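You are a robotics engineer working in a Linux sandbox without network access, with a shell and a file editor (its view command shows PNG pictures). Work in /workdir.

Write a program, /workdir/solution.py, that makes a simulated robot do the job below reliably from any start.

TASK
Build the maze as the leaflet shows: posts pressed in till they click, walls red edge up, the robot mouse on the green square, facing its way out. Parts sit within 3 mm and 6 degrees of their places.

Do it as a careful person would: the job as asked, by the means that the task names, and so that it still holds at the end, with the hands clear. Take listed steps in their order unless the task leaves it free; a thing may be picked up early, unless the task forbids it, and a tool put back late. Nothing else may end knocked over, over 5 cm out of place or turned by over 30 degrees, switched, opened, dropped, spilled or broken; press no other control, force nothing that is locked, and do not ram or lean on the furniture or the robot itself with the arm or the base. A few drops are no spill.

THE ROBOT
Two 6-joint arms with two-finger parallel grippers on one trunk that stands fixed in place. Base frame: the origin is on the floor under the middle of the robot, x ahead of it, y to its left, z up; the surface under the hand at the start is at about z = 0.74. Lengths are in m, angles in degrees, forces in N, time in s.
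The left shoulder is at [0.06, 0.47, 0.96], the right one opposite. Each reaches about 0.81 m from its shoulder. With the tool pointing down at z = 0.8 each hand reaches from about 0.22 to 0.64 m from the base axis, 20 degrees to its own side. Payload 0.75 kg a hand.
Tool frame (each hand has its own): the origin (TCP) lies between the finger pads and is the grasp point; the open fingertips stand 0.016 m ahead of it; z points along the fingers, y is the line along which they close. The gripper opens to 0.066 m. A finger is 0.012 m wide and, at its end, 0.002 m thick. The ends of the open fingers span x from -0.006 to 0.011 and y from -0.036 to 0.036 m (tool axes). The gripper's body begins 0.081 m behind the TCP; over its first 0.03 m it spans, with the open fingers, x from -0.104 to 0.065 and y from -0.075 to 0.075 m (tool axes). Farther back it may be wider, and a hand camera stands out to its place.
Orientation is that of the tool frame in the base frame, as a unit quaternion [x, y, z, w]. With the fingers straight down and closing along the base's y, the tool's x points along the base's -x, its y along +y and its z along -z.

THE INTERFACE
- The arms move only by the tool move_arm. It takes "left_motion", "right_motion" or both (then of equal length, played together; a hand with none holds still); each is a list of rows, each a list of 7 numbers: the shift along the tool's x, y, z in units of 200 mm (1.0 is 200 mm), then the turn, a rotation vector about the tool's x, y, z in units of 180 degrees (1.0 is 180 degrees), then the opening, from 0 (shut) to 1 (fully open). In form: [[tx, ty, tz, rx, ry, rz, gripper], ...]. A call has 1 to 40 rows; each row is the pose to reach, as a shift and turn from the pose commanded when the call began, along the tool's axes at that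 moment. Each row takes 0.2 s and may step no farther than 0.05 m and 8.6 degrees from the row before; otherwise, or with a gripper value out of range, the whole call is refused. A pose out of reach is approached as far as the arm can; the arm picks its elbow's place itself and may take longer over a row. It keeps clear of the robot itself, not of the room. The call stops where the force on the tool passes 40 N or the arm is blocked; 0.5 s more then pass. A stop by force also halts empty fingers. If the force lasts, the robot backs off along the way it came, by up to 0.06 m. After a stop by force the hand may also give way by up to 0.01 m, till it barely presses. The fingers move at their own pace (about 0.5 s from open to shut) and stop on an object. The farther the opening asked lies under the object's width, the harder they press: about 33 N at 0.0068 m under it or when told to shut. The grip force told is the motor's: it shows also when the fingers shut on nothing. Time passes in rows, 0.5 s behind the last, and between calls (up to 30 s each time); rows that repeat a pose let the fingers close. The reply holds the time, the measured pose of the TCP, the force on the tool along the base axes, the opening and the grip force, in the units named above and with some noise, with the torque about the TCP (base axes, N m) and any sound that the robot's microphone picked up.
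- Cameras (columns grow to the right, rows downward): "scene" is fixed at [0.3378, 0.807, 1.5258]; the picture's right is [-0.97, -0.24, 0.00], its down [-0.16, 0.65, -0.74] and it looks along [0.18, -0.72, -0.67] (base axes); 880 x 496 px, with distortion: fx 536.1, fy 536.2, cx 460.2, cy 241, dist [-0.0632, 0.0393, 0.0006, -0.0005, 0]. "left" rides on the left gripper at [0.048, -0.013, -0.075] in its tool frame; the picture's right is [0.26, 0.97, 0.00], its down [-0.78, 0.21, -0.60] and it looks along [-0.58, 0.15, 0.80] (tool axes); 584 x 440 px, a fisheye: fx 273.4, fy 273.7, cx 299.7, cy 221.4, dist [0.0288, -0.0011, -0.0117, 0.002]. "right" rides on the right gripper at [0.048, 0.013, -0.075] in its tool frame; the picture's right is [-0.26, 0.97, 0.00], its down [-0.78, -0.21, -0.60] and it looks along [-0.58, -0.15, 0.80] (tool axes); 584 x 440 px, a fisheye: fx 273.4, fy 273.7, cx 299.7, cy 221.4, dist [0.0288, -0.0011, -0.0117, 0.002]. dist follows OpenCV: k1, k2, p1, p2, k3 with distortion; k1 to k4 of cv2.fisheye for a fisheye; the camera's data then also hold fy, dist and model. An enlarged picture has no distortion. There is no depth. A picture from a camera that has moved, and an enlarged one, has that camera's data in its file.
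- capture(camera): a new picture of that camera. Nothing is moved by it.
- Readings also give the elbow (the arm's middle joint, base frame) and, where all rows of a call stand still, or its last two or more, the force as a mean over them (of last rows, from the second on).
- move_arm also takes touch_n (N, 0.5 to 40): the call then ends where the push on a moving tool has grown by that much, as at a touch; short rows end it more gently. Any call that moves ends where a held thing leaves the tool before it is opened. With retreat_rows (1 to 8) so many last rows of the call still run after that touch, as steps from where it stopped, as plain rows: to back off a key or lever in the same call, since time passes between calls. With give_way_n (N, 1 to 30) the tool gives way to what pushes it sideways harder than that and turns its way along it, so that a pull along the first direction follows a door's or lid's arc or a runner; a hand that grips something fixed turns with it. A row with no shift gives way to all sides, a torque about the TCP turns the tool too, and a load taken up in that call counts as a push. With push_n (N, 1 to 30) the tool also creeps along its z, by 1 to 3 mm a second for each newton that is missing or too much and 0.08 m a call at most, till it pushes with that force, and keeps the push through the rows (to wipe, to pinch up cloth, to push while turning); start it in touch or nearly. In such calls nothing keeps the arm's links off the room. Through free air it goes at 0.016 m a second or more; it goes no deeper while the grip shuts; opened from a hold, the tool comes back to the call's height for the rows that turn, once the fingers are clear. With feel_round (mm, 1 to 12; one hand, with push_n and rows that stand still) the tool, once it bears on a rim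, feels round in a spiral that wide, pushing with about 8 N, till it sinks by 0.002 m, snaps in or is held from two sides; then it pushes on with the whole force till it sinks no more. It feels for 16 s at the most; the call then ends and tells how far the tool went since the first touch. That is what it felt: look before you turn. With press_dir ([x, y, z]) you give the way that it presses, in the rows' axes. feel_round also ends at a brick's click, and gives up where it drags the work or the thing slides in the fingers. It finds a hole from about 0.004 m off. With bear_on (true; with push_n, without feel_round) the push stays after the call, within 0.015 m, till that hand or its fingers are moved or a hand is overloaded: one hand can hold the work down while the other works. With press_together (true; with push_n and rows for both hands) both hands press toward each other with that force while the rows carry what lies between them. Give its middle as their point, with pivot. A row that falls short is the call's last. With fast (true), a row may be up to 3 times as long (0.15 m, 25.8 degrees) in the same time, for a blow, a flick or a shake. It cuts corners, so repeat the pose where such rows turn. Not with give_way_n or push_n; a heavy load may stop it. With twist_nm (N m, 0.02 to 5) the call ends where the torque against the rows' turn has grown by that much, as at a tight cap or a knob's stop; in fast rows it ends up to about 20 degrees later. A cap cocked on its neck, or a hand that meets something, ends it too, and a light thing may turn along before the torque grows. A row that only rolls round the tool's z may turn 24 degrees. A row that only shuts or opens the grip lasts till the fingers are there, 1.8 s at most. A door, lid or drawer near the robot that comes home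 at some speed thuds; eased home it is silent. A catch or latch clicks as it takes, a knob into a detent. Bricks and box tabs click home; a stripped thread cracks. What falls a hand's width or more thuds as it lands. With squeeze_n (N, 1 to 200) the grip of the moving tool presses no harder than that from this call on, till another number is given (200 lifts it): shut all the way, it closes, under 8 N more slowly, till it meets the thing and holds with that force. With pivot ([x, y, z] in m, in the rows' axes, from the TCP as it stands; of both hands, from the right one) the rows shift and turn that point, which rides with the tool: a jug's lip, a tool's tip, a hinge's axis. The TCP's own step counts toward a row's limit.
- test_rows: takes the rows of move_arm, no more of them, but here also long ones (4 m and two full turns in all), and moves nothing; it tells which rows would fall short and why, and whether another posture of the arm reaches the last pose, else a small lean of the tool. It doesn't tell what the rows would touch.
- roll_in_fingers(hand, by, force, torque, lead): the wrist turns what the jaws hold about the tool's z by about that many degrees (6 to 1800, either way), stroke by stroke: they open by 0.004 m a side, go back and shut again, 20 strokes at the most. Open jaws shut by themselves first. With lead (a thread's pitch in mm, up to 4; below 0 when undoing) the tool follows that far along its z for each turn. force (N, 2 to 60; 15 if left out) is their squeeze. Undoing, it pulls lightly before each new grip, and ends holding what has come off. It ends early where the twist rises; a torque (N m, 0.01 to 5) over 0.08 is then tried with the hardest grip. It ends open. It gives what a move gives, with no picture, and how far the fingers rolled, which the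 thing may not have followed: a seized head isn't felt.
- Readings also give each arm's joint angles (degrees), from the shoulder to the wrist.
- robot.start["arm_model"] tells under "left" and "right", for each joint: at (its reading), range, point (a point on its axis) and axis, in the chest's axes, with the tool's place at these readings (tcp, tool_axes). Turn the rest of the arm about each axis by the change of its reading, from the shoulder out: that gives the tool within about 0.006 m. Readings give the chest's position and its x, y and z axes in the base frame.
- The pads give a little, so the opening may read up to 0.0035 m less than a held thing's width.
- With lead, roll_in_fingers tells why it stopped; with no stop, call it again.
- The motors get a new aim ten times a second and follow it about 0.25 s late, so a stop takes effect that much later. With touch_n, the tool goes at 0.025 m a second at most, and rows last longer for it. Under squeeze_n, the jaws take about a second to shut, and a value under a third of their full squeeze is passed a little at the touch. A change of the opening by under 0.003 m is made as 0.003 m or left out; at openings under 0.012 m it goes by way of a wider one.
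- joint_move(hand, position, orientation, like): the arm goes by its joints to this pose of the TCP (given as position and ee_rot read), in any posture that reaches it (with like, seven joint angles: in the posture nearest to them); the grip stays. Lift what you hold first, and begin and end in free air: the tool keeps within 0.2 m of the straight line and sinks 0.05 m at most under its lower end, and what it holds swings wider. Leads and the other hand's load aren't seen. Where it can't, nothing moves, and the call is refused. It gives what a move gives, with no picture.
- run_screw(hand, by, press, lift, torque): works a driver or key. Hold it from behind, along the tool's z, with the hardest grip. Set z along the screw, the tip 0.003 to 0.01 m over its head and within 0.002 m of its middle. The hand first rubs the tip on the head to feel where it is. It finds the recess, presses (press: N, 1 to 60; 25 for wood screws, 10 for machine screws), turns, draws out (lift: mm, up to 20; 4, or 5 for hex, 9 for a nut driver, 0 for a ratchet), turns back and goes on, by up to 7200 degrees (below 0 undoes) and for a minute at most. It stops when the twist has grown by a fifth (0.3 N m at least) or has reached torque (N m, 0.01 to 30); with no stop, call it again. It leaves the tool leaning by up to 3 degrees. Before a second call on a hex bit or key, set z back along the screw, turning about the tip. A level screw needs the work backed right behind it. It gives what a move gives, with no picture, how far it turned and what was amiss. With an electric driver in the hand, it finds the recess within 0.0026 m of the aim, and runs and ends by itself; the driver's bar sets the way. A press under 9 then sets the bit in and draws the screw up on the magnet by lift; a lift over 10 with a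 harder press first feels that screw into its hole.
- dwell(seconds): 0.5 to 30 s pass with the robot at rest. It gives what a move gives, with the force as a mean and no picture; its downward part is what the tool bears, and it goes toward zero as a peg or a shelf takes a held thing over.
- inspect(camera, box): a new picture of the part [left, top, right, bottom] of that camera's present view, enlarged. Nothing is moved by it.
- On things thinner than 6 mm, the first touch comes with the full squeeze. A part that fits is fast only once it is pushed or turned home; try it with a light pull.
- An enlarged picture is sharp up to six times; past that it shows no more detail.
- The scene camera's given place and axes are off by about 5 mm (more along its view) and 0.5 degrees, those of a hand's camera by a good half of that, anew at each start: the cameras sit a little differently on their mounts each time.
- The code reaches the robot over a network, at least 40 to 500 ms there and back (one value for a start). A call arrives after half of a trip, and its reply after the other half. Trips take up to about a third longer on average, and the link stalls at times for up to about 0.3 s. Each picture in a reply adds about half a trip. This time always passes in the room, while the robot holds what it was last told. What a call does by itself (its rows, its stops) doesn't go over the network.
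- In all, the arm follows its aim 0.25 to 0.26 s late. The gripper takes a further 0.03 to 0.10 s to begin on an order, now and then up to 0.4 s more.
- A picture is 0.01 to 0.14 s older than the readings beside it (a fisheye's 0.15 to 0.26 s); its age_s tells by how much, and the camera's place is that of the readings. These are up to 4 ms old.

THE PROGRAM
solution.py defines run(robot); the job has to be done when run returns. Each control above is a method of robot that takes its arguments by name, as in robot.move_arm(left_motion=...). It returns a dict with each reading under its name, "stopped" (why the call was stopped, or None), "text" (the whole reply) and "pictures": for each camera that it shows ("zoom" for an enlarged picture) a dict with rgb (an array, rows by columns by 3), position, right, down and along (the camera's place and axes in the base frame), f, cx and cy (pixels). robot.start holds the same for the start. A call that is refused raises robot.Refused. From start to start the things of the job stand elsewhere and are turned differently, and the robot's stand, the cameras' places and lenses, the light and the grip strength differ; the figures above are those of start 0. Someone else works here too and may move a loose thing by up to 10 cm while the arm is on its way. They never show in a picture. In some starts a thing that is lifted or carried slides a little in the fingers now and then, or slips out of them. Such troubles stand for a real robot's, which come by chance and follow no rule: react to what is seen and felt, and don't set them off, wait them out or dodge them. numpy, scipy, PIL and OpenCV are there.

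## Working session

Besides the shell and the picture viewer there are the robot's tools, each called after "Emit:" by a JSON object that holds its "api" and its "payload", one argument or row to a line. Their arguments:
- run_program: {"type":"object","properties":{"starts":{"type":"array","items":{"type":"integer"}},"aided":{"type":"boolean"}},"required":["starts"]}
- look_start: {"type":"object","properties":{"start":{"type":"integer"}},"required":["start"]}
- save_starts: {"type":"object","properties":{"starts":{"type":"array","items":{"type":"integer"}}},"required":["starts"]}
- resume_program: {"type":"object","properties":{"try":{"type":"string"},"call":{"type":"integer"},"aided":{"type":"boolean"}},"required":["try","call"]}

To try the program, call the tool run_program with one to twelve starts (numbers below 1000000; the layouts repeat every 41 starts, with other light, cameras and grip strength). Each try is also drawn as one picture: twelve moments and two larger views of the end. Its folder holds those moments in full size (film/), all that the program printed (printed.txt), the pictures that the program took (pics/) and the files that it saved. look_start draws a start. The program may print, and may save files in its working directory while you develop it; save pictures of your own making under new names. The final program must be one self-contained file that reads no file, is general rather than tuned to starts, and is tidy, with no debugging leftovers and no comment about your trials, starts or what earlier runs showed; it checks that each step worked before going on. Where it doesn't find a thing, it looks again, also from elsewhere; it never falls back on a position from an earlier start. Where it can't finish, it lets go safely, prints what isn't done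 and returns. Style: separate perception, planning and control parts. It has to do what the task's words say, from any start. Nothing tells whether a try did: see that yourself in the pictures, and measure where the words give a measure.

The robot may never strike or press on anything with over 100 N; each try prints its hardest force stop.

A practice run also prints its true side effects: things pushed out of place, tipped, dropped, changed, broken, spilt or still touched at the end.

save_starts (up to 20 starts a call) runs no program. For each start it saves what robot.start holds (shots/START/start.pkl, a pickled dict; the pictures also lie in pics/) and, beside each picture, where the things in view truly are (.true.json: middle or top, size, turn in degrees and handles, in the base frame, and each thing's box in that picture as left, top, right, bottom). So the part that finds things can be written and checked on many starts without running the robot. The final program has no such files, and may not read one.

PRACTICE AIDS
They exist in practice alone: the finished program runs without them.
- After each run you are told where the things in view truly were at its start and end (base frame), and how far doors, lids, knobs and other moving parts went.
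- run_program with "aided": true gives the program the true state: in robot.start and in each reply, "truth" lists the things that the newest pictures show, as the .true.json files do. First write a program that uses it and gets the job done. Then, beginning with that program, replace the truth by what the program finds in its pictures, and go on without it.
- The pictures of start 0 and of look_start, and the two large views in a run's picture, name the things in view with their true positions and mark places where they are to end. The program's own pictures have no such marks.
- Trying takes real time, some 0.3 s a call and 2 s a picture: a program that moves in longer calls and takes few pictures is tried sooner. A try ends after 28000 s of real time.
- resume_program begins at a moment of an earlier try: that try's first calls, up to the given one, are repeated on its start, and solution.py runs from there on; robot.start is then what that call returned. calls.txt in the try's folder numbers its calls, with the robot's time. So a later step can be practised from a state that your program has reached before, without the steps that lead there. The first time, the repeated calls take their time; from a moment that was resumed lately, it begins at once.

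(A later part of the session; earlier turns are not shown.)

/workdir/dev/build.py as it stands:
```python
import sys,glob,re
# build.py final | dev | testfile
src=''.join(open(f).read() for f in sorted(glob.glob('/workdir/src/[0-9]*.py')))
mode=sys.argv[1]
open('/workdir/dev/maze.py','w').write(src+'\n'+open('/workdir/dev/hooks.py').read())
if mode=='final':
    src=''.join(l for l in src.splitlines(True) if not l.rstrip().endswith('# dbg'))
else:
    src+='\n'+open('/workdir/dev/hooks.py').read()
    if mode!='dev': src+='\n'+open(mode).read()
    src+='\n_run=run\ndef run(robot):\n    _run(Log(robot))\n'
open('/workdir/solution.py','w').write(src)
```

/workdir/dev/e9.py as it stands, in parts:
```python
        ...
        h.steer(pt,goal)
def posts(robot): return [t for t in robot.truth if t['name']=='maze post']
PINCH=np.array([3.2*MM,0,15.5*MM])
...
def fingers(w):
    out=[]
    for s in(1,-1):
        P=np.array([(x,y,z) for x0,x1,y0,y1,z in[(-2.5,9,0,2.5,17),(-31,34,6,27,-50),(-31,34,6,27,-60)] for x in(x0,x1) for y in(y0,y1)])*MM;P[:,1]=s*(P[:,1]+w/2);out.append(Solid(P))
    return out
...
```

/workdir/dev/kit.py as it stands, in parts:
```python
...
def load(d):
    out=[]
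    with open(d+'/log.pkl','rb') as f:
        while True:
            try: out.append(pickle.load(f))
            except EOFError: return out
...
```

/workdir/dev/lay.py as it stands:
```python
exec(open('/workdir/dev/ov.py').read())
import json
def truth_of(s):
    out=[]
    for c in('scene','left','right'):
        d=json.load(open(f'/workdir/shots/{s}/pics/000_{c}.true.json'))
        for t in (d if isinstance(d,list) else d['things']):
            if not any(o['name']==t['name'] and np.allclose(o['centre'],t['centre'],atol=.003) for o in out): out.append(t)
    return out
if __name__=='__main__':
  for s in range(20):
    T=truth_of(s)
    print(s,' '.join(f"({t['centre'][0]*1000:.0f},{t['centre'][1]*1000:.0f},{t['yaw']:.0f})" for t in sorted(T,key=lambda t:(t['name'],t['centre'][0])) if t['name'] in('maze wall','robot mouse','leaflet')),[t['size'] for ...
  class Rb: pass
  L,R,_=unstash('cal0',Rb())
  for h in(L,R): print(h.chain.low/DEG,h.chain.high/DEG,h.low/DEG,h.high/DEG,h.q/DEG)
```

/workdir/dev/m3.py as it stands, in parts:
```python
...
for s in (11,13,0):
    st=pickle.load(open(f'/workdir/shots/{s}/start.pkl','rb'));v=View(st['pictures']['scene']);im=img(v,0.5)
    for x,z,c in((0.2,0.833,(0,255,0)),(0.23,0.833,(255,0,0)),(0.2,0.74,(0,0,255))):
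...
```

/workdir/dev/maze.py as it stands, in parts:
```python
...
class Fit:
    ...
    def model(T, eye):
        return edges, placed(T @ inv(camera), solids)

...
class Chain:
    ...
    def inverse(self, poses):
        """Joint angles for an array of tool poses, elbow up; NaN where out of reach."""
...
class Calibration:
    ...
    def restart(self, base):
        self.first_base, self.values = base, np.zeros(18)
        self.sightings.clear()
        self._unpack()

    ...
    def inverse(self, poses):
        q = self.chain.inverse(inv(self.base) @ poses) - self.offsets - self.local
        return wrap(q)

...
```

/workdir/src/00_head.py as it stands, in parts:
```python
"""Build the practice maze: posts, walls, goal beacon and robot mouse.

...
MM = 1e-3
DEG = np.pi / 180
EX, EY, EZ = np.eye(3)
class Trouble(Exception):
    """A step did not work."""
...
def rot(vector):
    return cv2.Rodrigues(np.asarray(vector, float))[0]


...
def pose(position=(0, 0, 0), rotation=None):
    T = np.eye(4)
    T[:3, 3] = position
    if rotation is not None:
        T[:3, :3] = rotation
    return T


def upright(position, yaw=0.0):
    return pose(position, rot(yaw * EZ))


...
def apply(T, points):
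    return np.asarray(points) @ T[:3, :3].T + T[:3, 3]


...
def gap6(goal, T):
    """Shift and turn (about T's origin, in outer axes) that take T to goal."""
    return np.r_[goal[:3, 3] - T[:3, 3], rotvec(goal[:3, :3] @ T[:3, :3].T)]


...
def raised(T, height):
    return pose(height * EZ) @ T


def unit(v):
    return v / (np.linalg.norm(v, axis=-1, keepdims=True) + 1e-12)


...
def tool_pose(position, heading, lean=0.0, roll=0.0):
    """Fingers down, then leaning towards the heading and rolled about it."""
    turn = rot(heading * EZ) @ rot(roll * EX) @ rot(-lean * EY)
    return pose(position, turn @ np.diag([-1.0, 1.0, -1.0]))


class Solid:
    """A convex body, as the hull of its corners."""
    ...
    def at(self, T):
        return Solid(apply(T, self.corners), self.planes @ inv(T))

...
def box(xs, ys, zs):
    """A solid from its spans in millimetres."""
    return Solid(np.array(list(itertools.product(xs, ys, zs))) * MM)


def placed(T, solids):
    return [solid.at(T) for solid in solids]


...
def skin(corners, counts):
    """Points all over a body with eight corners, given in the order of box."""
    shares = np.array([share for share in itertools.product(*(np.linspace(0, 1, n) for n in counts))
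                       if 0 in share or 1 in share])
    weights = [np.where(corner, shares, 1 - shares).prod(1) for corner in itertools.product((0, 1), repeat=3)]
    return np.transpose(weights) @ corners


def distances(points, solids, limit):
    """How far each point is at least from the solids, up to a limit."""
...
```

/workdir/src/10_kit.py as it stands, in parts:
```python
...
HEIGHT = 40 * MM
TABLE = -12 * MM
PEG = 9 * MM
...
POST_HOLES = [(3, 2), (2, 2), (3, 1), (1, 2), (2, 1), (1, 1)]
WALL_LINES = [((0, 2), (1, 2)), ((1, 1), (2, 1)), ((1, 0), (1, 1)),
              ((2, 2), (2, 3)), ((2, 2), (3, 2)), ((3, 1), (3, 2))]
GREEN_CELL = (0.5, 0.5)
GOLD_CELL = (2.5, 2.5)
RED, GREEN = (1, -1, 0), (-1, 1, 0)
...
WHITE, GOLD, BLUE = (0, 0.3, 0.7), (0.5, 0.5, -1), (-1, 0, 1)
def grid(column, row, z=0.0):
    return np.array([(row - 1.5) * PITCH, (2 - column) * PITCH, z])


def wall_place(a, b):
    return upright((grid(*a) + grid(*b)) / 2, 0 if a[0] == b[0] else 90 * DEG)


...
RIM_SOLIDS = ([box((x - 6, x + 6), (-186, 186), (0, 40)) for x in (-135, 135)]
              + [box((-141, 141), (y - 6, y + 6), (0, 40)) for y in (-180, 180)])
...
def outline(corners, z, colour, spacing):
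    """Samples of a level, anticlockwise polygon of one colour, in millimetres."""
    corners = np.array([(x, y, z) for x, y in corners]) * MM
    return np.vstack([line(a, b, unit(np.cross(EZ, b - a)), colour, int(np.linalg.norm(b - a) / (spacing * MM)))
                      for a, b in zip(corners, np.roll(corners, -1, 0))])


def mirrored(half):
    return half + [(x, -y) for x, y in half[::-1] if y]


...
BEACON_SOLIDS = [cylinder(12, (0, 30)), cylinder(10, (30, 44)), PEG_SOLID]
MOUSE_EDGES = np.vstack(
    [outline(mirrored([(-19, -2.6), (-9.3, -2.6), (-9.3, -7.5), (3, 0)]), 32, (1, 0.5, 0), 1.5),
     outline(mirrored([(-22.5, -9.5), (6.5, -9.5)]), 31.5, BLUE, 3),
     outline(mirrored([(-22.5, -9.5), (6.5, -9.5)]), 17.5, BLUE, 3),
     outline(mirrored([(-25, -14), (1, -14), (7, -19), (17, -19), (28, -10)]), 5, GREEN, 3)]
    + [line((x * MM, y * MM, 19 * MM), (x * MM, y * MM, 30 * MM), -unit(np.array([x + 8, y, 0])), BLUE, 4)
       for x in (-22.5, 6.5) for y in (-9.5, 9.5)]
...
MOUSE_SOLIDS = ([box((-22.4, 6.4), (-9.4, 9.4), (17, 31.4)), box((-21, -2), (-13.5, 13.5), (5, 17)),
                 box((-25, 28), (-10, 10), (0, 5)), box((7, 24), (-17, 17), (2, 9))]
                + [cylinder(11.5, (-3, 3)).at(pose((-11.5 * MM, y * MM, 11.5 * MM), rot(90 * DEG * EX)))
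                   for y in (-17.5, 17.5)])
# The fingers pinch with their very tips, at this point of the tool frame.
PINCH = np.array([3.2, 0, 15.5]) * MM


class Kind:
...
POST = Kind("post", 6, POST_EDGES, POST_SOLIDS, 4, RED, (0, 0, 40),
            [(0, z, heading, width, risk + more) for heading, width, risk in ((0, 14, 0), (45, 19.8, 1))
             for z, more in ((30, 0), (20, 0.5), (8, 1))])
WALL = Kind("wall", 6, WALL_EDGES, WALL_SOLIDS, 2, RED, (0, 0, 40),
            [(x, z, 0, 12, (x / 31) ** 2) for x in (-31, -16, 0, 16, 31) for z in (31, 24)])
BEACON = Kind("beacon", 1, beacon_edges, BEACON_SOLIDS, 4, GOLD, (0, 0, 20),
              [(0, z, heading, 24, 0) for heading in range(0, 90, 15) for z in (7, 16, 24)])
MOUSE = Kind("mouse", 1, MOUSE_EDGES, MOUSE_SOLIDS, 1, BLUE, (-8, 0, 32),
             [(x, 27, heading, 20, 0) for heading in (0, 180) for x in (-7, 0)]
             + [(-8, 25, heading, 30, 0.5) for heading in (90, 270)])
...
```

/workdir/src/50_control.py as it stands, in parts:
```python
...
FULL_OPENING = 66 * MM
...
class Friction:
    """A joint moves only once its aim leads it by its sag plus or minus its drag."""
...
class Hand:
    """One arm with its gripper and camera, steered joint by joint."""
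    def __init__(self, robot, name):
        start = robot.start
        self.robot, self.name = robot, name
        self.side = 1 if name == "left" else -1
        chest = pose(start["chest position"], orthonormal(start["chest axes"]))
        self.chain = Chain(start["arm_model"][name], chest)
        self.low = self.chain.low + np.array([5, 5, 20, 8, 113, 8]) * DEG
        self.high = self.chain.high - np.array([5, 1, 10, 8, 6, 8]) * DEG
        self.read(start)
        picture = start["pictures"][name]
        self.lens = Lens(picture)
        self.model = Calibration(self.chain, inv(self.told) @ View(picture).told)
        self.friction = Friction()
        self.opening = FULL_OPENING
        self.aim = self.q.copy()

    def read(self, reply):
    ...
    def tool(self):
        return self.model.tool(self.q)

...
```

View /workdir/pics/sheet.png

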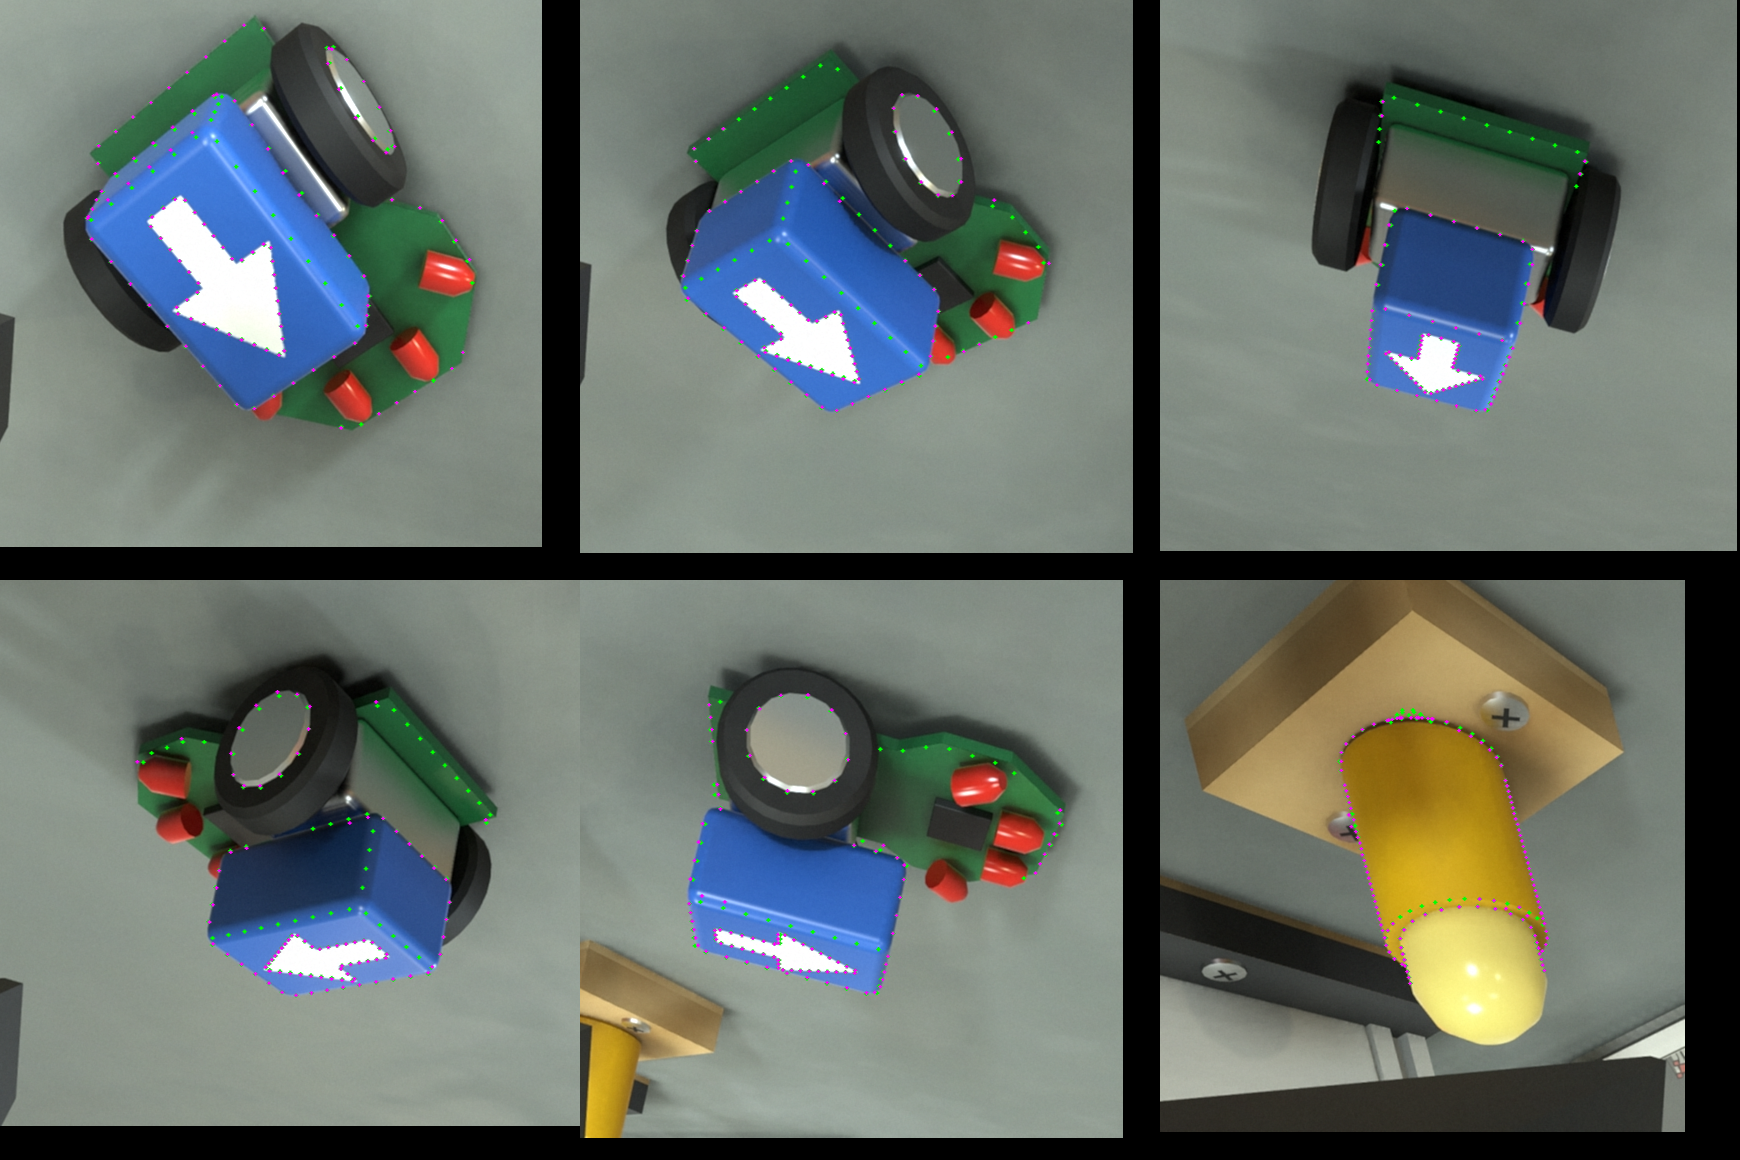

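```bash
cd /workdir && python3 - <<'E'
p='src/10_kit.py';s=open(p).read()
s=s.replace('''MOUSE_EDGES = np.vstack(
    [outline(mirrored([(-19, -2.6), (-9.3, -2.6), (-9.3, -7.5), (3, 0)]), 32, (1, 0.5, 0), 1.5),
     outline(mirrored([(-22.5, -9.5), (6.5, -9.5)]), 31.5, BLUE, 3),
     outline(mirrored([(-22.5, -9.5), (6.5, -9.5)]), 17.5, BLUE, 3),
     outline(mirrored([(-25, -14), (1, -14), (7, -19), (17, -19), (28, -10)]), 5, GREEN, 3)]
''','''MOUSE_PLATE = mirrored([(-25, -14), (1, -14), (7, -19), (17, -19), (28, -10)])
MOUSE_EDGES = np.vstack(
    [outline(mirrored([(-19, -2.6), (-9.3, -2.6), (-9.3, -7.5), (3, 0)]), 32, (1, 0.5, 0), 1.5)]
    + [outline(mirrored([(-22.5, -9.5), (6.5, -9.5)]), z, BLUE, 3) for z in (17.5, 31.5)]
    + [outline(MOUSE_PLATE, z, GREEN, 4) for z in (3, 5)]
''')
s=s.replace('''                 box((-25, 28), (-10, 10), (0, 5)), box((7, 24), (-17, 17), (2, 9))]
''','''                 box((-25, 1), (-14, 14), (3, 5)), box((9, 24), (-15, 15), (5, 9)), box((18, 22), (-2, 2), (0, 3)),
                 Solid(np.array([(x, y, z) for x, y in MOUSE_PLATE[1:-1] for z in (3, 5)]) * MM)]
''')
open(p,'w').write(s)
E
cat > src/40_plan.py <<'E'


# ----------------------------------------------------------------------------
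# Planning
# ----------------------------------------------------------------------------

RELAY_COST, HANDOVER_COST = 5.0, 9.0
GAP = 7 * MM
HOVER = 40 * MM


class Shape:
    """The room that a hand takes up, in its tool frame."""

    def __init__(self, side):
        tip, root = box((-2.5, 9), (0, 2.5), (16, 17)), box((-33, 36), (6.5, 28), (-58, -57))
        finger = np.where(np.arange(8)[:, None] % 2, tip.corners, root.corners)
        blocks = [(finger * [1, s, 1], s, (7, 2, 15)) for s in (1, -1)]
        blocks += [(solid.corners, 0, counts) for solid, counts in (
            (box((-22, 22), (-75, 75), (-104, -72)), (3, 9, 2)),
            (box((22, 65), (-13 * side - 13, -13 * side + 13), (-94, -69)), (5, 3, 3)),
            (box((-104, -22), (-25, 25), (-150, -90)), (5, 3, 4)),
            (box((-35, 35), (-40, 40), (-230, -104)), (3, 3, 5)))]
        skins = [skin(corners, counts) for corners, _, counts in blocks]
        self.blocks = [(Solid(corners), s) for corners, s, _ in blocks]
        self.points = np.vstack(skins)
        self.sides = np.concatenate([np.full(len(points), block[1]) for points, block in zip(skins, blocks)])
        self.margins = np.clip(0.05 * (PINCH[2] - self.points[:, 2]), 0, 6 * MM)

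    def solids(self, tool, opening):
        return [solid.at(tool @ pose(side * opening / 2 * EY)) for solid, side in self.blocks]

    def clearance(self, tools, openings, solids, limit=16 * MM):
        """For each pose of the tool, how far the hand keeps from the solids."""
        spread = np.multiply.outer(np.broadcast_to(openings, len(tools)) / 2, self.sides)
        points = self.points @ tools[:, :3, :3].transpose(0, 2, 1) + tools[:, None, :3, 3]
        points += spread[..., None] * tools[:, None, :3, 1]
        gaps = distances(points.reshape(-1, 3), solids, limit).reshape(len(tools), len(self.points))
        return (gaps - self.margins).min(1)


class Place:
    """Where a part may be put.

    The part meets its seat when it is still entry above T.  Each stop is a
    pose in which it may be let go, with the cost of doing so.
    """

    def __init__(self, T, entry=0.0, stops=None):
        self.pose, self.entry = T, entry
        self.stops = stops or [(T, 0.0)]


def hole(point):
    return Place(pose(point), PEG)


def slots(T):
    """A wall slides home by itself, so it may be let go early, even a little tilted."""
    stops = [(raised(T, height * MM), height / 30) for height in (0, 10, 20, 28)]
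    mouth = pose(37 * MM * EZ)
    stops += [(T @ mouth @ pose((0, 0, 0), rot(tilt * DEG * EX)) @ pose(-6 * MM * EZ), 1.5 + (tilt / 6) ** 2)
              for size in (4, 7, 10, 12) for tilt in (size, -size)]
    return Place(T, HEIGHT, stops)


class Options:
    """The cheapest way found so far to use each of a number of grasps."""

    def __init__(self, count):
        self.costs = np.full(count, np.inf)
        self.tools, self.parts = np.zeros((count, 4, 4)), np.zeros((count, 4, 4))
        self.openings = np.zeros(count)

    def consider(self, hand, solids, T, tools, openings, costs):
        """Weigh these poses of the tool, for a part at T."""
        index = np.flatnonzero(costs < self.costs)
        costs = costs[index] + effort(hand, tools[index], pose(HOVER * EZ) @ tools[index])
        index, costs = index[costs < self.costs[index]], costs[costs < self.costs[index]]
        costs = costs + crowding(hand.shape.clearance(tools[index], openings[index], solids))
        index, costs = index[costs < self.costs[index]], costs[costs < self.costs[index]]
        self.costs[index], self.parts[index] = costs, T
        self.tools[index], self.openings[index] = tools[index], openings[index]


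def strain(hand, q):
    """How bad a posture is: near the end of a joint's range, or with a straight wrist."""
    lift, elbow, roll, bend, spin = np.degrees(q[..., 1:]).T
    fine = ((q > hand.low) & (q < hand.high)).all(-1) & (lift < 68.3) & (bend > 18) & (elbow < 150)
    cost = ((np.maximum(lift - 50, 0) / 10) ** 2 + (np.maximum(40 - bend, 0) / 12) ** 2
            + (np.maximum(bend - 105, 0) / 10) ** 2 + (roll / 140) ** 4 + (spin / 150) ** 4)
    return np.where(fine, cost, np.inf)


def effort(hand, tools, approaches):
    """The strain of going from each approach to its pose of the tool."""
    if not len(tools):
        return np.zeros(0)
    q, before = hand.model.inverse(tools), hand.model.inverse(approaches)
    smooth = (np.abs(q - before) < 35 * DEG).all(1)
    return np.where(smooth, np.maximum(strain(hand, q), strain(hand, before)), np.inf)


def crowding(gaps):
    return np.where(gaps > 1.5 * MM, (np.maximum(6 * MM - gaps, 0) / (2.5 * MM)) ** 2, np.inf)


def sight(tools):
    """A hand's camera sees a thing and its seat best when the hand leans forward a little."""
    lean = np.degrees(np.arctan2(-tools[:, 2, 0], -tools[:, 2, 2]))
    return (np.maximum(15 - lean, 0) / 25) ** 2 + (np.maximum(lean - 35, 0) / 25) ** 2


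def ways_to_take(hand, kind, T, solids, free):
    """How the hand can pick up a part at T.

    A part that stands free turns into the grip, so the hand may come askew.
    """
    options = Options(len(kind.grasps))
    solids = solids + placed(T, kind.solids)
    skews = [(0, 0)] + [(axis, sign * size) for size in (10, 20, 30, 38) for sign in (1, -1) for axis in (0, 1)] * free
    for (axis, angle), twin in itertools.product(skews, kind.twins):
        tools = T @ twin @ kind.grasps
        pinches = tools[:, :3, 3] + tools[:, :3, :3] @ PINCH
        about = unit(np.cross(tools[:, :3, 1], EZ)) if axis else np.tile(EZ, (len(tools), 1))
        tools[:, :3, :3] = Rotation.from_rotvec(about * angle * DEG).as_matrix() @ tools[:, :3, :3]
        tools[:, :3, 3] = pinches - tools[:, :3, :3] @ PINCH
        openings = kind.widths + 2 * GAP + 36 * MM * abs(np.sin(angle * DEG))
        costs = np.where(tools[:, 2, 2] < -0.3, kind.risks + 0.5 * sight(tools) + (angle / 11) ** 2, np.inf)
        options.consider(hand, solids, T @ twin, tools, openings, costs)
    return options


def ways_to_put(hand, kind, place, solids, grasps, widths):
    """How the hand can put the part down, for each of the grasps."""
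    options = Options(len(grasps))
    for (stop, cost), twin in itertools.product(place.stops, kind.twins):
        tools = stop @ twin @ grasps
        costs = np.where(tools[:, 2, 2] < -0.3, cost + sight(tools), np.inf)
        options.consider(hand, solids, stop @ twin, tools, widths + 10 * MM, costs)
    return options


class Route:
    """The ways to get a part of some kind to its goal.

    No hand reaches both sides of the table, and few grasps suit both ends of
    a way, so the part may be set down at a relay or handed over in the air.
    """

    def __init__(self, hands, kind, goal, relays, meetings, solids):
        self.hands, self.kind, self.solids, self.meetings = hands, kind, solids, meetings
        self.places = [goal] + relays
        puts = {hand: np.array([ways_to_put(hand, kind, place, solids, kind.grasps, kind.widths).costs
                                for place in self.places]) for hand in hands}
        takes = {hand: np.array([ways_to_take(hand, kind, place.pose, solids, False).costs for place in relays])
                 for hand in hands if relays}
        self.onward = np.r_[0, [np.inf] * len(relays)]
        for _ in range(3):
            self.values = {hand: (puts[hand] + self.onward[:, None]).min(0) for hand in hands}
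            if relays:
                self.onward[1:] = RELAY_COST + np.min([takes[hand] + self.values[hand] for hand in hands], axis=(0, 2))

    def pick(self, choices):
        """The best of the choices, each a hand and its options, and the grasp's number."""
        ranks = [(options.costs + self.values[hand], n) for n, (hand, options) in enumerate(choices)]
        costs, n = min(ranks, key=lambda rank: rank[0].min())
        if np.isfinite(costs.min()):
            return n, costs.argmin()
        trials = sorted((cost, n, k) for n, (_, options) in enumerate(choices)
                        for k, cost in enumerate(options.costs) if np.isfinite(cost))
        for depth, count in ((1, 60), (2, 12)):
            ranks = [(cost + self.handover(choices[n][0], self.kind.grasps[k], self.kind.widths[k], depth)[0], n, k)
                     for cost, n, k in trials[::max(1, len(trials) // count)]]
            if ranks and np.isfinite(min(ranks)[0]):
                return min(ranks)[1:]
        raise Trouble(f"no hand can take the {self.kind.name} to its place")

    def put(self, hand, grasp, width):
        """The best place for a part that is held: cost, place, the part's pose and the opening."""
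        ways = [ways_to_put(hand, self.kind, place, self.solids, grasp[None], np.array([width])) for place in self.places]
        costs = np.array([way.costs[0] for way in ways]) + self.onward
        n = costs.argmin()
        return costs[n], self.places[n], ways[n].parts[0], ways[n].openings[0]

    def handover(self, giver, grasp, width, depth):
        """The best handover: cost, the part's pose, the taker's grasp and its width."""
        kind, taker = self.kind, giver.other
        grasps = (kind.twins[:, None] @ kind.grasps).reshape(-1, 4, 4)
        widths = np.tile(kind.widths, len(kind.twins))
        costs = np.tile(kind.risks + (self.values[taker] if depth == 1 else 0), len(kind.twins))
        facing = grasps[:, :3, 2] @ grasp[:3, 2]
        index = np.flatnonzero(np.isfinite(costs) & (facing < 0.45))
        held = giver.shape.solids(grasp, width + 2 * GAP)
        costs = costs[index] + crowding(taker.shape.clearance(grasps[index], widths[index] + 2 * GAP, held) - 2 * MM)
        costs += crowding(taker.shape.clearance(grasps[index], widths[index] + 2 * GAP, kind.solids) + 2 * MM)
        back = pose(-HOVER * EZ)
        poses = self.meetings @ pose(-kind.middle)
        giving = effort(giver, poses @ grasp, poses @ grasp @ back)
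        poses, giving = poses[np.isfinite(giving)], giving[np.isfinite(giving)]
        best = (np.inf, None, None, None)
        order = costs.argsort()[:np.isfinite(costs).sum()]
        for n in order[:12] if depth == 1 else order[::max(1, len(order) // 25)]:
            new, cost = grasps[index[n]], costs[n] + HANDOVER_COST
            if cost >= best[0]:
                break
            if depth > 1:
                cost += self.handover(taker, new, widths[index[n]], depth - 1)[0]
            totals = cost + giving + effort(taker, poses @ new, poses @ new @ back)
            near = totals.argsort()[:min(30, (totals < best[0]).sum())]
            for hand, tools in ((giver, poses[near] @ grasp), (taker, poses[near] @ new)):
                totals[near] += crowding(hand.shape.clearance(tools, FULL_OPENING, self.solids, 40 * MM) - 25 * MM)
            if len(near) and totals[near].min() < best[0]:
                best = (totals[near].min(), poses[near[totals[near].argmin()]], new, widths[index[n]])
        return best


def meeting_poses(points):
    turns = Rotation.random(700, random_state=1).as_matrix()
    return np.array([pose(point, turn) for point in points for turn in turns])


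def way_to_press(hands, point, solids):
    """The hand, and its pose with the shut fingertips on the point."""
    tools = np.array([tool_pose((0, 0, 0), heading * DEG, lean * DEG)
                      for heading in range(-90, 91, 15) for lean in range(10, 61, 5)])
    tools[:, :3, 3] = point - tools[:, :3, :3] @ FINGERTIP
    costs = np.array([effort(hand, tools, pose(HOVER * EZ) @ tools) + sight(tools)
                      + crowding(hand.shape.clearance(pose(5 * MM * EZ) @ tools, 0.0, solids)) for hand in hands])
    n, k = np.unravel_index(costs.argmin(), costs.shape)
    if not np.isfinite(costs[n, k]):
        raise Trouble("no hand can press there")
    return hands[n], tools[k]


def way_to_see(hand, point, distance, solids, heading=None):
    """A posture in which the hand's camera looks down on the point, past the fingers."""
    headings = np.arange(-180, 180, 15) * DEG
    tools = np.array([tool_pose((0, 0, 0), angle, lean * DEG) for angle in headings for lean in range(-10, 51, 10)])
    rays = tools[:, :3, :3] @ rot(-12 * DEG * EY)[:, 2]
    tools[:, :3, 3] = point - distance * rays - tools[:, :3, :3] @ hand.model.mount[:3, 3]
    q = hand.model.inverse(tools)
    costs = strain(hand, q) + 8 * (1 + rays[:, 2]) + 0.3 * np.abs(q - hand.q).sum(1)
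    if heading is not None:
        costs += 6 * (1 - unit(rays[:, :2]) @ [np.cos(heading), np.sin(heading)]) + 10 * np.maximum(-0.9 - rays[:, 2], 0)
    costs = np.nan_to_num(costs, nan=np.inf, posinf=np.inf) + crowding(hand.shape.clearance(tools, FULL_OPENING, solids, 30 * MM) - 15 * MM)
    return q[costs.argmin()] if np.isfinite(costs.min()) else None


def way_there(hand, goal, solids, load):
    """Joint positions that lead to the goal with the hand and its load clear of everything."""
    def lifted(q, height):
        above = hand.model.inverse(raised(hand.model.tool(q), height)[None])[0]
        return np.r_[above[:3], q[3:]] if np.isfinite(above).all() else q - [0, height / 0.6, 0, 0, 0, 0]

    best = (-np.inf, None)
    for via, height in itertools.product(([], [hand.home]), np.array([0, 30, 60, 100, 160]) * MM):
        corners = [hand.q, lifted(hand.q, height)] + via + [lifted(goal, height), goal]
        pace = np.array([1.5, 1.5, 2, 4, 4, 6]) * DEG
        path = np.vstack([np.linspace(a, b, 2 + int(np.abs((b - a) / pace).max())) for a, b in zip(corners, corners[1:])])
        tools = np.array([hand.model.tool(q) for q in path])
        gaps = hand.shape.clearance(tools, hand.opening, solids, 30 * MM)
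        if load is not None:
            points = load @ tools[:, :3, :3].transpose(0, 2, 1) + tools[:, None, :3, 3]
            gaps = np.minimum(gaps, distances(points.reshape(-1, 3), solids, 30 * MM).reshape(len(path), -1).min(1))
        covered = np.r_[0, np.cumsum(np.linalg.norm(np.diff(tools[:, :3, 3], axis=0), axis=1))]
        needed = np.minimum(gaps[0] + 0.2 * covered, gaps[-1] + 0.2 * (covered[-1] - covered)) - 2 * MM
        spare = (gaps - np.minimum(needed, 20 * MM)).min()
        if spare > best[0]:
            best = (spare, corners[1:] if height or via else [goal])
        if spare >= 0:
            break
    if best[0] < -8 * MM:
        raise Trouble(f"the {hand.name} hand has no free way")
    return best[1]
E
python3 - <<'E'
p='/workdir/src/10_kit.py';s=open(p).read()
s=s.replace('''PINCH = np.array([3.2, 0, 15.5]) * MM
''','''PINCH = np.array([3.2, 0, 15.5]) * MM
FINGERTIP = np.array([9, 0, 17]) * MM
''')
open(p,'w').write(s)
p='/workdir/src/50_control.py';s=open(p).read()
s=s.replace('''        self.friction = Friction()
''','''        self.friction, self.shape = Friction(), Shape(self.side)
        self.home = np.array([10, -5, 105, 0, 70, 0]) * DEG
        self.other = None
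''')
open(p,'w').write(s)
E
cat > dev/p1.py <<'E'
exec(open('/workdir/dev/lay.py').read().split("if __name__")[0])
import time
def setup(s,err=((0,0,0),(0,0,0))):
    class Rb: start=pickle.load(open(f'/workdir/shots/{s}/start.pkl','rb'))
    hs=[Hand(Rb,n) for n in('left','right')];hs[0].other,hs[1].other=hs[1],hs[0]
    for h,e in zip(hs,err): h.model.restart(pose(-np.array([.56,0,.752])-np.array(e)*MM))
    parts=[]
    for t in truth_of(s):
        p=W(0,t['centre']);y=t['yaw']*DEG
        if t['name']=='maze wall': parts.append([WALL,upright((*p[:2],TABLE),y)])
        if t['name']=='maze post': parts.append([POST,upright((*p[:2],0))])
        if t['name']=='goal beacon': parts.append([BEACON,upright((*p[:2],0))])
        if t['name']=='robot mouse': parts.append([MOUSE,upright((*p[:2],TABLE),y+90*DEG)@pose((-.0015,0,0))])
    fixed=RIM_SOLIDS+[box((-600,600),(-700,700),(-100,-12)),box((-150,150),(-205,205),(-12,0)),box((-900,-345),(-700,700),(-12,105)),Solid(np.array([(x+.45*z,y,z) for x in(.18,.3) for y in(-.19,.19) for z in(-.012,.26)]))]
    fixed+=[box((-28,28),(-28,28),(-12,0)).at(T) for k,T in parts if k.pegged]
    return hs,parts,fixed
def desc(h,T):
    q=h.model.inverse(T[None])[0]/DEG;z=T[:3,2]
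    return f"{h.name[0]} lean {np.degrees(np.arctan2(-T[2,0],-T[2,2])):.0f} hd {np.degrees(np.arctan2(z[1],z[0])):.0f} roll {np.degrees(np.arcsin(T[2,1])):.0f} J2 {q[1]:.0f} J4 {q[3]:.0f} J5 {q[4]:.0f}"
MEET=meeting_poses([(-0.16,0,0.1)])
def job(s,err=((0,0,0),(0,0,0)),verbose=True):
    hs,parts,fixed=setup(s,err);done=[];worst=0
    goals=[(POST,hole(grid(*p))) for p in POST_HOLES]+[(WALL,slots(wall_place(*l))) for l in WALL_LINES]+[(BEACON,hole(grid(*GOLD_CELL))),(MOUSE,Place(pose(grid(*GREEN_CELL))))]
    for n,(kind,goal) in enumerate(goals):
        t0=time.time()
        sol=lambda wo:fixed+[x for p in parts+done if p is not wo for x in placed(p[1],p[0].solids)]
        relays=[hole(grid(*p)) for p in POST_HOLES[n+1:]] if kind is POST else [] if kind is BEACON else [Place(upright((-.21,y,TABLE),a*DEG)) for y in(0,) for a in range(0,360//len(kind.twins),15)]
        r=Route(hs,kind,goal,relays,MEET,sol(None));t1=time.time()
        cand=[p for p in parts if p[0] is kind];line=''
        for it in range(4):
            ch=[(h,ways_to_take(h,kind,p[1],sol(p),not kind.pegged)) for p in cand for h in hs]
            try: i,k=r.pick(ch)
            except Trouble as e: line+=' FAIL '+str(e);part=cand[0];worst=99;break
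            h,o=ch[i];part=cand[i//2];g=kind.grasps[k];w=kind.widths[k]
            line+=f" | take {np.round(part[1][:2,3]/MM)} pin {np.round(apply(g,PINCH)[[0,2]]/MM)} {desc(h,o.tools[k])} skew {np.linalg.norm(gap6(o.tools[k],o.parts[k]@g)[3:])/DEG:.0f} c{o.costs[k]:.1f}";worst=max(worst,o.costs[k])
            r.solids=sol(part)
            c,pl,T,op=r.put(h,g,w)
            if not np.isfinite(c):
                c,T,g2,w=r.handover(h,g,w,1);line+=f" | HAND c{c:.1f} {desc(h,T@g)} {desc(h.other,T@g2)} pin {np.round(apply(g2,PINCH)[[0,2]]/MM)}";h=h.other;g=g2;c,pl,T,op=r.put(h,g,w)
            c-=r.onward[r.places.index(pl)];worst=max(worst,c)
            line+=f" | put{'' if pl is goal else ' relay'} {desc(h,T@g)} z {T[2,3]/MM:.0f} c{c:.1f}"
            part[1]=pl.pose;cand=[part]
            if pl is goal: break
        parts[:]=[p for p in parts if p is not part];done.append([kind,goal.pose])
        if kind.pegged:
            try: h,T=way_to_press(hs,apply(goal.pose,[0,0,2*kind.middle[2]+PEG]),sol(None));line+=' | press '+desc(h,T)
            except Trouble: line+=' NOPRESS'
        if verbose is True or kind in verbose: print(s,kind.name,n,f'{t1-t0:.1f}+{time.time()-t1:.1f}s',line,flush=True)
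    return worst
if __name__=='__main__':
    job(0,((9,-3,-2),(-1.5,0,0)))
E
python3 dev/build.py dev && python3 dev/p1.py
```

```text
0 post 0 0.2+0.4s  | take [ -5. 325.] pin [ 0. 30.] l lean 30 hd 45 roll 0 J2 41 J4 -38 J5 50 skew 0 c1.4 | put relay l lean 30 hd -45 roll 0 J2 55 J4 -1 J5 38 z 0 c0.3 | take [-45.   0.] pin [ 0. 30.] r lean 40 hd 90 roll 0 J2 59 J4 43 J5 49 skew 0 c0.8 | put r lean 40 hd 0 roll 0 J2 57 J4 -41 J5 42 z 0 c0.6 | press r lean 35 hd 15 roll 0 J2 54 J4 -23 J5 37
0 post 1 0.2+0.3s  | take [-105.  275.] pin [ 0. 30.] l lean 45 hd 45 roll 0 J2 37 J4 -57 J5 58 skew 0 c1.8 | put l lean 45 hd -45 roll 0 J2 65 J4 9 J5 26 z 0 c3.7 | press r lean 40 hd 45 roll 0 J2 64 J4 6 J5 36
0 post 2 0.1+0.3s  | take [-55. 275.] pin [ 0. 30.] l lean 30 hd 45 roll 0 J2 39 J4 -38 J5 53 skew 0 c1.3 | put relay l lean 30 hd -45 roll 0 J2 55 J4 -1 J5 38 z 0 c0.3 | take [-45.   0.] pin [ 0. 30.] r lean 40 hd 90 roll 0 J2 59 J4 43 J5 49 skew 0 c0.8 | put r lean 40 hd 90 roll 0 J2 49 J4 50 J5 47 z 0 c0.2 | press r lean 15 hd 45 roll 0 J2 49 J4 2 J5 54
0 post 3 0.1+0.2s  | take [ -5. 275.] pin [ 0. 30.] l lean 40 hd -90 roll 0 J2 48 J4 48 J5 60 skew 0 c0.3 | put l lean 40 hd 0 roll 0 J2 60 J4 -39 J5 43 z 0 c1.0 | press l lean 35 hd -15 roll 0 J2 56 J4 -21 J5 39
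0 post 4 0.1+0.1s  | take [-105.  325.] pin [ 0. 30.] l lean 30 hd 45 roll 0 J2 29 J4 -44 J5 45 skew 0 c1.4 | put l lean 30 hd -45 roll 0 J2 55 J4 -1 J5 38 z 0 c0.3 | press r lean 30 hd 45 roll 0 J2 52 J4 -1 J5 38
0 post 5 0.0+0.1s  | take [-55. 325.] pin [ 0. 30.] l lean 20 hd -90 roll 0 J2 36 J4 26 J5 51 skew 0 c0.2 | put l lean 20 hd 0 roll 0 J2 52 J4 -17 J5 54 z 0 c0.0 | press l lean 20 hd -45 roll 0 J2 48 J4 3 J5 46
0 wall 6 1.4+1.5s  | take [ -23. -320.] pin [ 0. 31.] r lean 15 hd 69 roll 0 J2 37 J4 18 J5 45 skew 0 c0.0 | put relay r lean 15 hd 75 roll 0 J2 43 J4 7 J5 44 z -12 c0.0 | take [-210.    0.] pin [-16.  31.] l lean 40 hd -105 roll 0 J2 43 J4 58 J5 42 skew 0 c0.5 | put l lean 40 hd -90 roll 0 J2 63 J4 41 J5 67 z 20 c2.5
0 wall 7 1.3+1.0s  | take [  50. -316.] pin [-16.  31.] r lean 40 hd 81 roll 0 J2 52 J4 47 J5 60 skew 0 c0.6 | put r lean 40 hd 90 roll 0 J2 62 J4 39 J5 53 z 10 c2.0
0 wall 8 1.3+1.1s  | take [ -88. -284.] pin [ 0. 31.] r lean 15 hd 98 roll 0 J2 33 J4 20 J5 48 skew 0 c0.2 | put relay r lean 15 hd 90 roll 0 J2 44 J4 12 J5 47 z -12 c0.0 | take [-210.    0.] pin [ 0. 31.] l lean 15 hd -90 roll 0 J2 46 J4 12 J5 48 skew 0 c0.0 | put l lean 15 hd 0 roll 0 J2 47 J4 -13 J5 54 z 0 c0.0
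0 wall 9 1.2+0.6s  | take [-165. -229.] pin [-31.  31.] r lean 50 hd 110 roll 0 J2 38 J4 57 J5 64 skew 0 c2.0 | put r lean 50 hd 8 roll 10 J2 67 J4 -46 J5 44 z 31 c7.7
0 wall 10 1.2+0.3s  | take [-216. -260.] pin [-16.  31.] r lean 40 hd 91 roll 0 J2 23 J4 73 J5 41 skew 0 c1.2 | put r lean 40 hd 82 roll -7 J2 63 J4 38 J5 58 z 31 c4.7
0 wall 11 1.2+0.1s  | take [ 144. -334.] pin [ 0. 31.] r lean 35 hd 61 roll -10 J2 64 J4 37 J5 57 skew 10 c3.0 | put r lean 35 hd 0 roll 0 J2 51 J4 -37 J5 42 z 0 c0.1
0 beacon 12 0.0+8.9s  FAIL no hand can take the beacon to its place | press r lean 45 hd 45 roll 0 J2 63 J4 16 J5 30
0 mouse 13 0.8+0.1s  | take [ 42. 412.] pin [ 0. 27.] l lean 5 hd 40 roll 0 J2 51 J4 -4 J5 62 skew 0 c1.4 | put l lean 5 hd 0 roll 0 J2 46 J4 -4 J5 60 z 0 c0.2
```

```bash
cd /workdir && cat > dev/p2.py <<'E'
exec(open('/workdir/dev/p1.py').read().split("if __name__")[0].replace("open('/workdir/dev/lay.py').read().split(\"","")) if 0 else None
import runpy;G=runpy.run_path('/workdir/dev/p1.py');globals().update({k:v for k,v in G.items() if not k.startswith('__')})
hs,parts,fixed=setup(0,((9,-3,-2),(-1.5,0,0)))
sol=fixed+[x for p in POST_HOLES for x in placed(pose(grid(*p)),POST.solids)]+[x for l in WALL_LINES for x in placed(wall_place(*l),WALL.solids)]
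r=Route(hs,BEACON,hole(grid(*GOLD_CELL)),[],MEET,sol)
k=BEACON
def show(h,c):
    for i in np.argsort(c)[:min(8,np.isfinite(c).sum())]: print('  ',np.round(apply(k.grasps[i],PINCH)/MM),desc(h,k.grasps[i]),round(c[i],1))
for h in hs: print(h.name,np.isfinite(r.values[h]).sum());show(h,r.values[h])
o=ways_to_take(hs[0],k,pose((.085,.265,0)),sol,False);print(np.isfinite(o.costs).sum());show(hs[0],o.costs)
low=np.array([apply(g,PINCH)[2]<.01 for g in k.grasps]);show(hs[0],np.where(low,o.costs,np.inf))
E
python3 dev/p2.py 2>&1 | grep -v Warn
```

```text
left 0
right 0
267
   [ 0.  0. 24.] l lean 25 hd 75 roll 0 J2 nan J4 -124 J5 155 0.0
   [ 0.  0. 24.] l lean 25 hd 60 roll 0 J2 nan J4 -110 J5 155 0.0
   [ 0.  0. 24.] l lean 30 hd 45 roll 0 J2 nan J4 -97 J5 150 0.0
   [ 0.  0. 16.] l lean 25 hd 60 roll 0 J2 nan J4 -110 J5 155 0.1
   [ 0.  0. 16.] l lean 25 hd 75 roll 0 J2 nan J4 -124 J5 155 0.1
   [ 0.  0. 24.] l lean 25 hd 0 roll 0 J2 nan J4 -48 J5 155 0.1
   [ 0.  0. 24.] l lean 35 hd 15 roll 0 J2 nan J4 -67 J5 145 0.1
   [ 0.  0. 16.] l lean 30 hd 45 roll 0 J2 nan J4 -97 J5 150 0.1
   [0. 0. 7.] l lean 20 hd 75 roll 0 J2 nan J4 -123 J5 160 1.3
   [0. 0. 7.] l lean 20 hd 60 roll 0 J2 nan J4 -108 J5 160 1.3
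   [0. 0. 7.] l lean 25 hd 60 roll 0 J2 nan J4 -110 J5 155 1.4
   [0. 0. 7.] l lean 25 hd 75 roll 0 J2 nan J4 -124 J5 155 1.4
   [0. 0. 7.] l lean 25 hd 0 roll 0 J2 nan J4 -48 J5 155 1.4
   [0. 0. 7.] l lean 20 hd 0 roll 0 J2 nan J4 -47 J5 160 1.5
   [0. 0. 7.] l lean 25 hd 45 roll 0 J2 nan J4 -95 J5 155 1.5
   [0. 0. 7.] l lean 20 hd 45 roll 0 J2 nan J4 -94 J5 160 1.6
```

```bash
cd /workdir && python3 - <<'E'
p='/workdir/src/10_kit.py';s=open(p).read()
s=s.replace('''[(0, z, heading, 24, 0) for heading in range(0, 90, 15) for z in (7, 16, 24)])''','''[(0, z, heading, width, risk) for heading in range(0, 90, 15)
               for z, width, risk in ((6, 24, 0), (15, 24, 0), (26, 24, 0), (34, 20, 1))])''')
open(p,'w').write(s)
p='/workdir/src/40_plan.py';s=open(p).read()
s=s.replace('''    return Place(pose(point), PEG)
''','''    return Place(pose(point), PEG, [(pose(point + 1.5 * MM * EZ), 0.0), (pose(point + 4 * MM * EZ), 1.5)])
''')
open(p,'w').write(s)
E
python3 dev/build.py dev; cat >> dev/p2.py <<'E'
for i in np.argsort(r.values[hs[1]])[:8]:
    c,pl,T,op=r.put(hs[1],k.grasps[i],k.widths[i]);print(np.round(apply(k.grasps[i],PINCH)/MM),desc(hs[1],T@k.grasps[i]),T[2,3],c)
t0=time.time();n,i=r.pick([(hs[0],o)]);print(time.time()-t0,apply(k.grasps[i],PINCH)/MM,desc(hs[0],o.tools[i]))
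c,T,g,w=r.handover(hs[0],k.grasps[i],k.widths[i],1);print(c,apply(g,PINCH)/MM,T[:3,2],desc(hs[0],T@k.grasps[i]),desc(hs[1],T@g))
E
python3 dev/p2.py 2>&1 | grep -v Warn | tail -14
```

```text
   [0. 0. 6.] l lean 25 hd 75 roll 0 J2 nan J4 -124 J5 155 2.5
   [0. 0. 6.] l lean 25 hd 0 roll 0 J2 nan J4 -48 J5 155 2.5
   [0. 0. 6.] l lean 20 hd 45 roll 0 J2 nan J4 -94 J5 160 2.5
   [0. 0. 6.] l lean 15 hd 75 roll 0 J2 nan J4 -122 J5 165 2.5
[ 0.  0. 34.] r lean 40 hd 30 roll 0 J2 67 J4 -8 J5 37 0.0015 3.7520724921990762
[ 0.  0. 34.] r lean 40 hd 45 roll 0 J2 67 J4 12 J5 38 0.0015 3.896813823747235
[ 0.  0. 34.] r lean 45 hd 15 roll 0 J2 67 J4 -31 J5 37 0.0015 4.527931367960776
[ 0.  0. 34.] r lean 45 hd 45 roll 0 J2 63 J4 18 J5 28 0.004 5.31196967019244
[ 0.  0. 34.] r lean 45 hd 30 roll 0 J2 63 J4 -12 J5 26 0.004 5.4571642715231015
[ 0.  0. 34.] r lean 50 hd 15 roll 0 J2 64 J4 -44 J5 30 0.004 6.547869221087739
[ 0.  0. 34.] r lean -40 hd 45 roll 0 J2 65 J4 12 J5 36 0.004 11.07493650760581
[ 0.  0. 34.] r lean -180 hd 0 roll 0 J2 nan J4 0 J5 90 0.0 inf
0.22817230224609375 [ 0.  0. 15.] l lean 65 hd -75 roll 0 J2 66 J4 77 J5 63
16.285296572230557 [ 0.  0. 34.] [ 0.18 -0.16  0.97] l lean 55 hd -88 roll -9 J2 36 J4 83 J5 37 r lean 55 hd 105 roll 9 J2 39 J4 69 J5 55
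```

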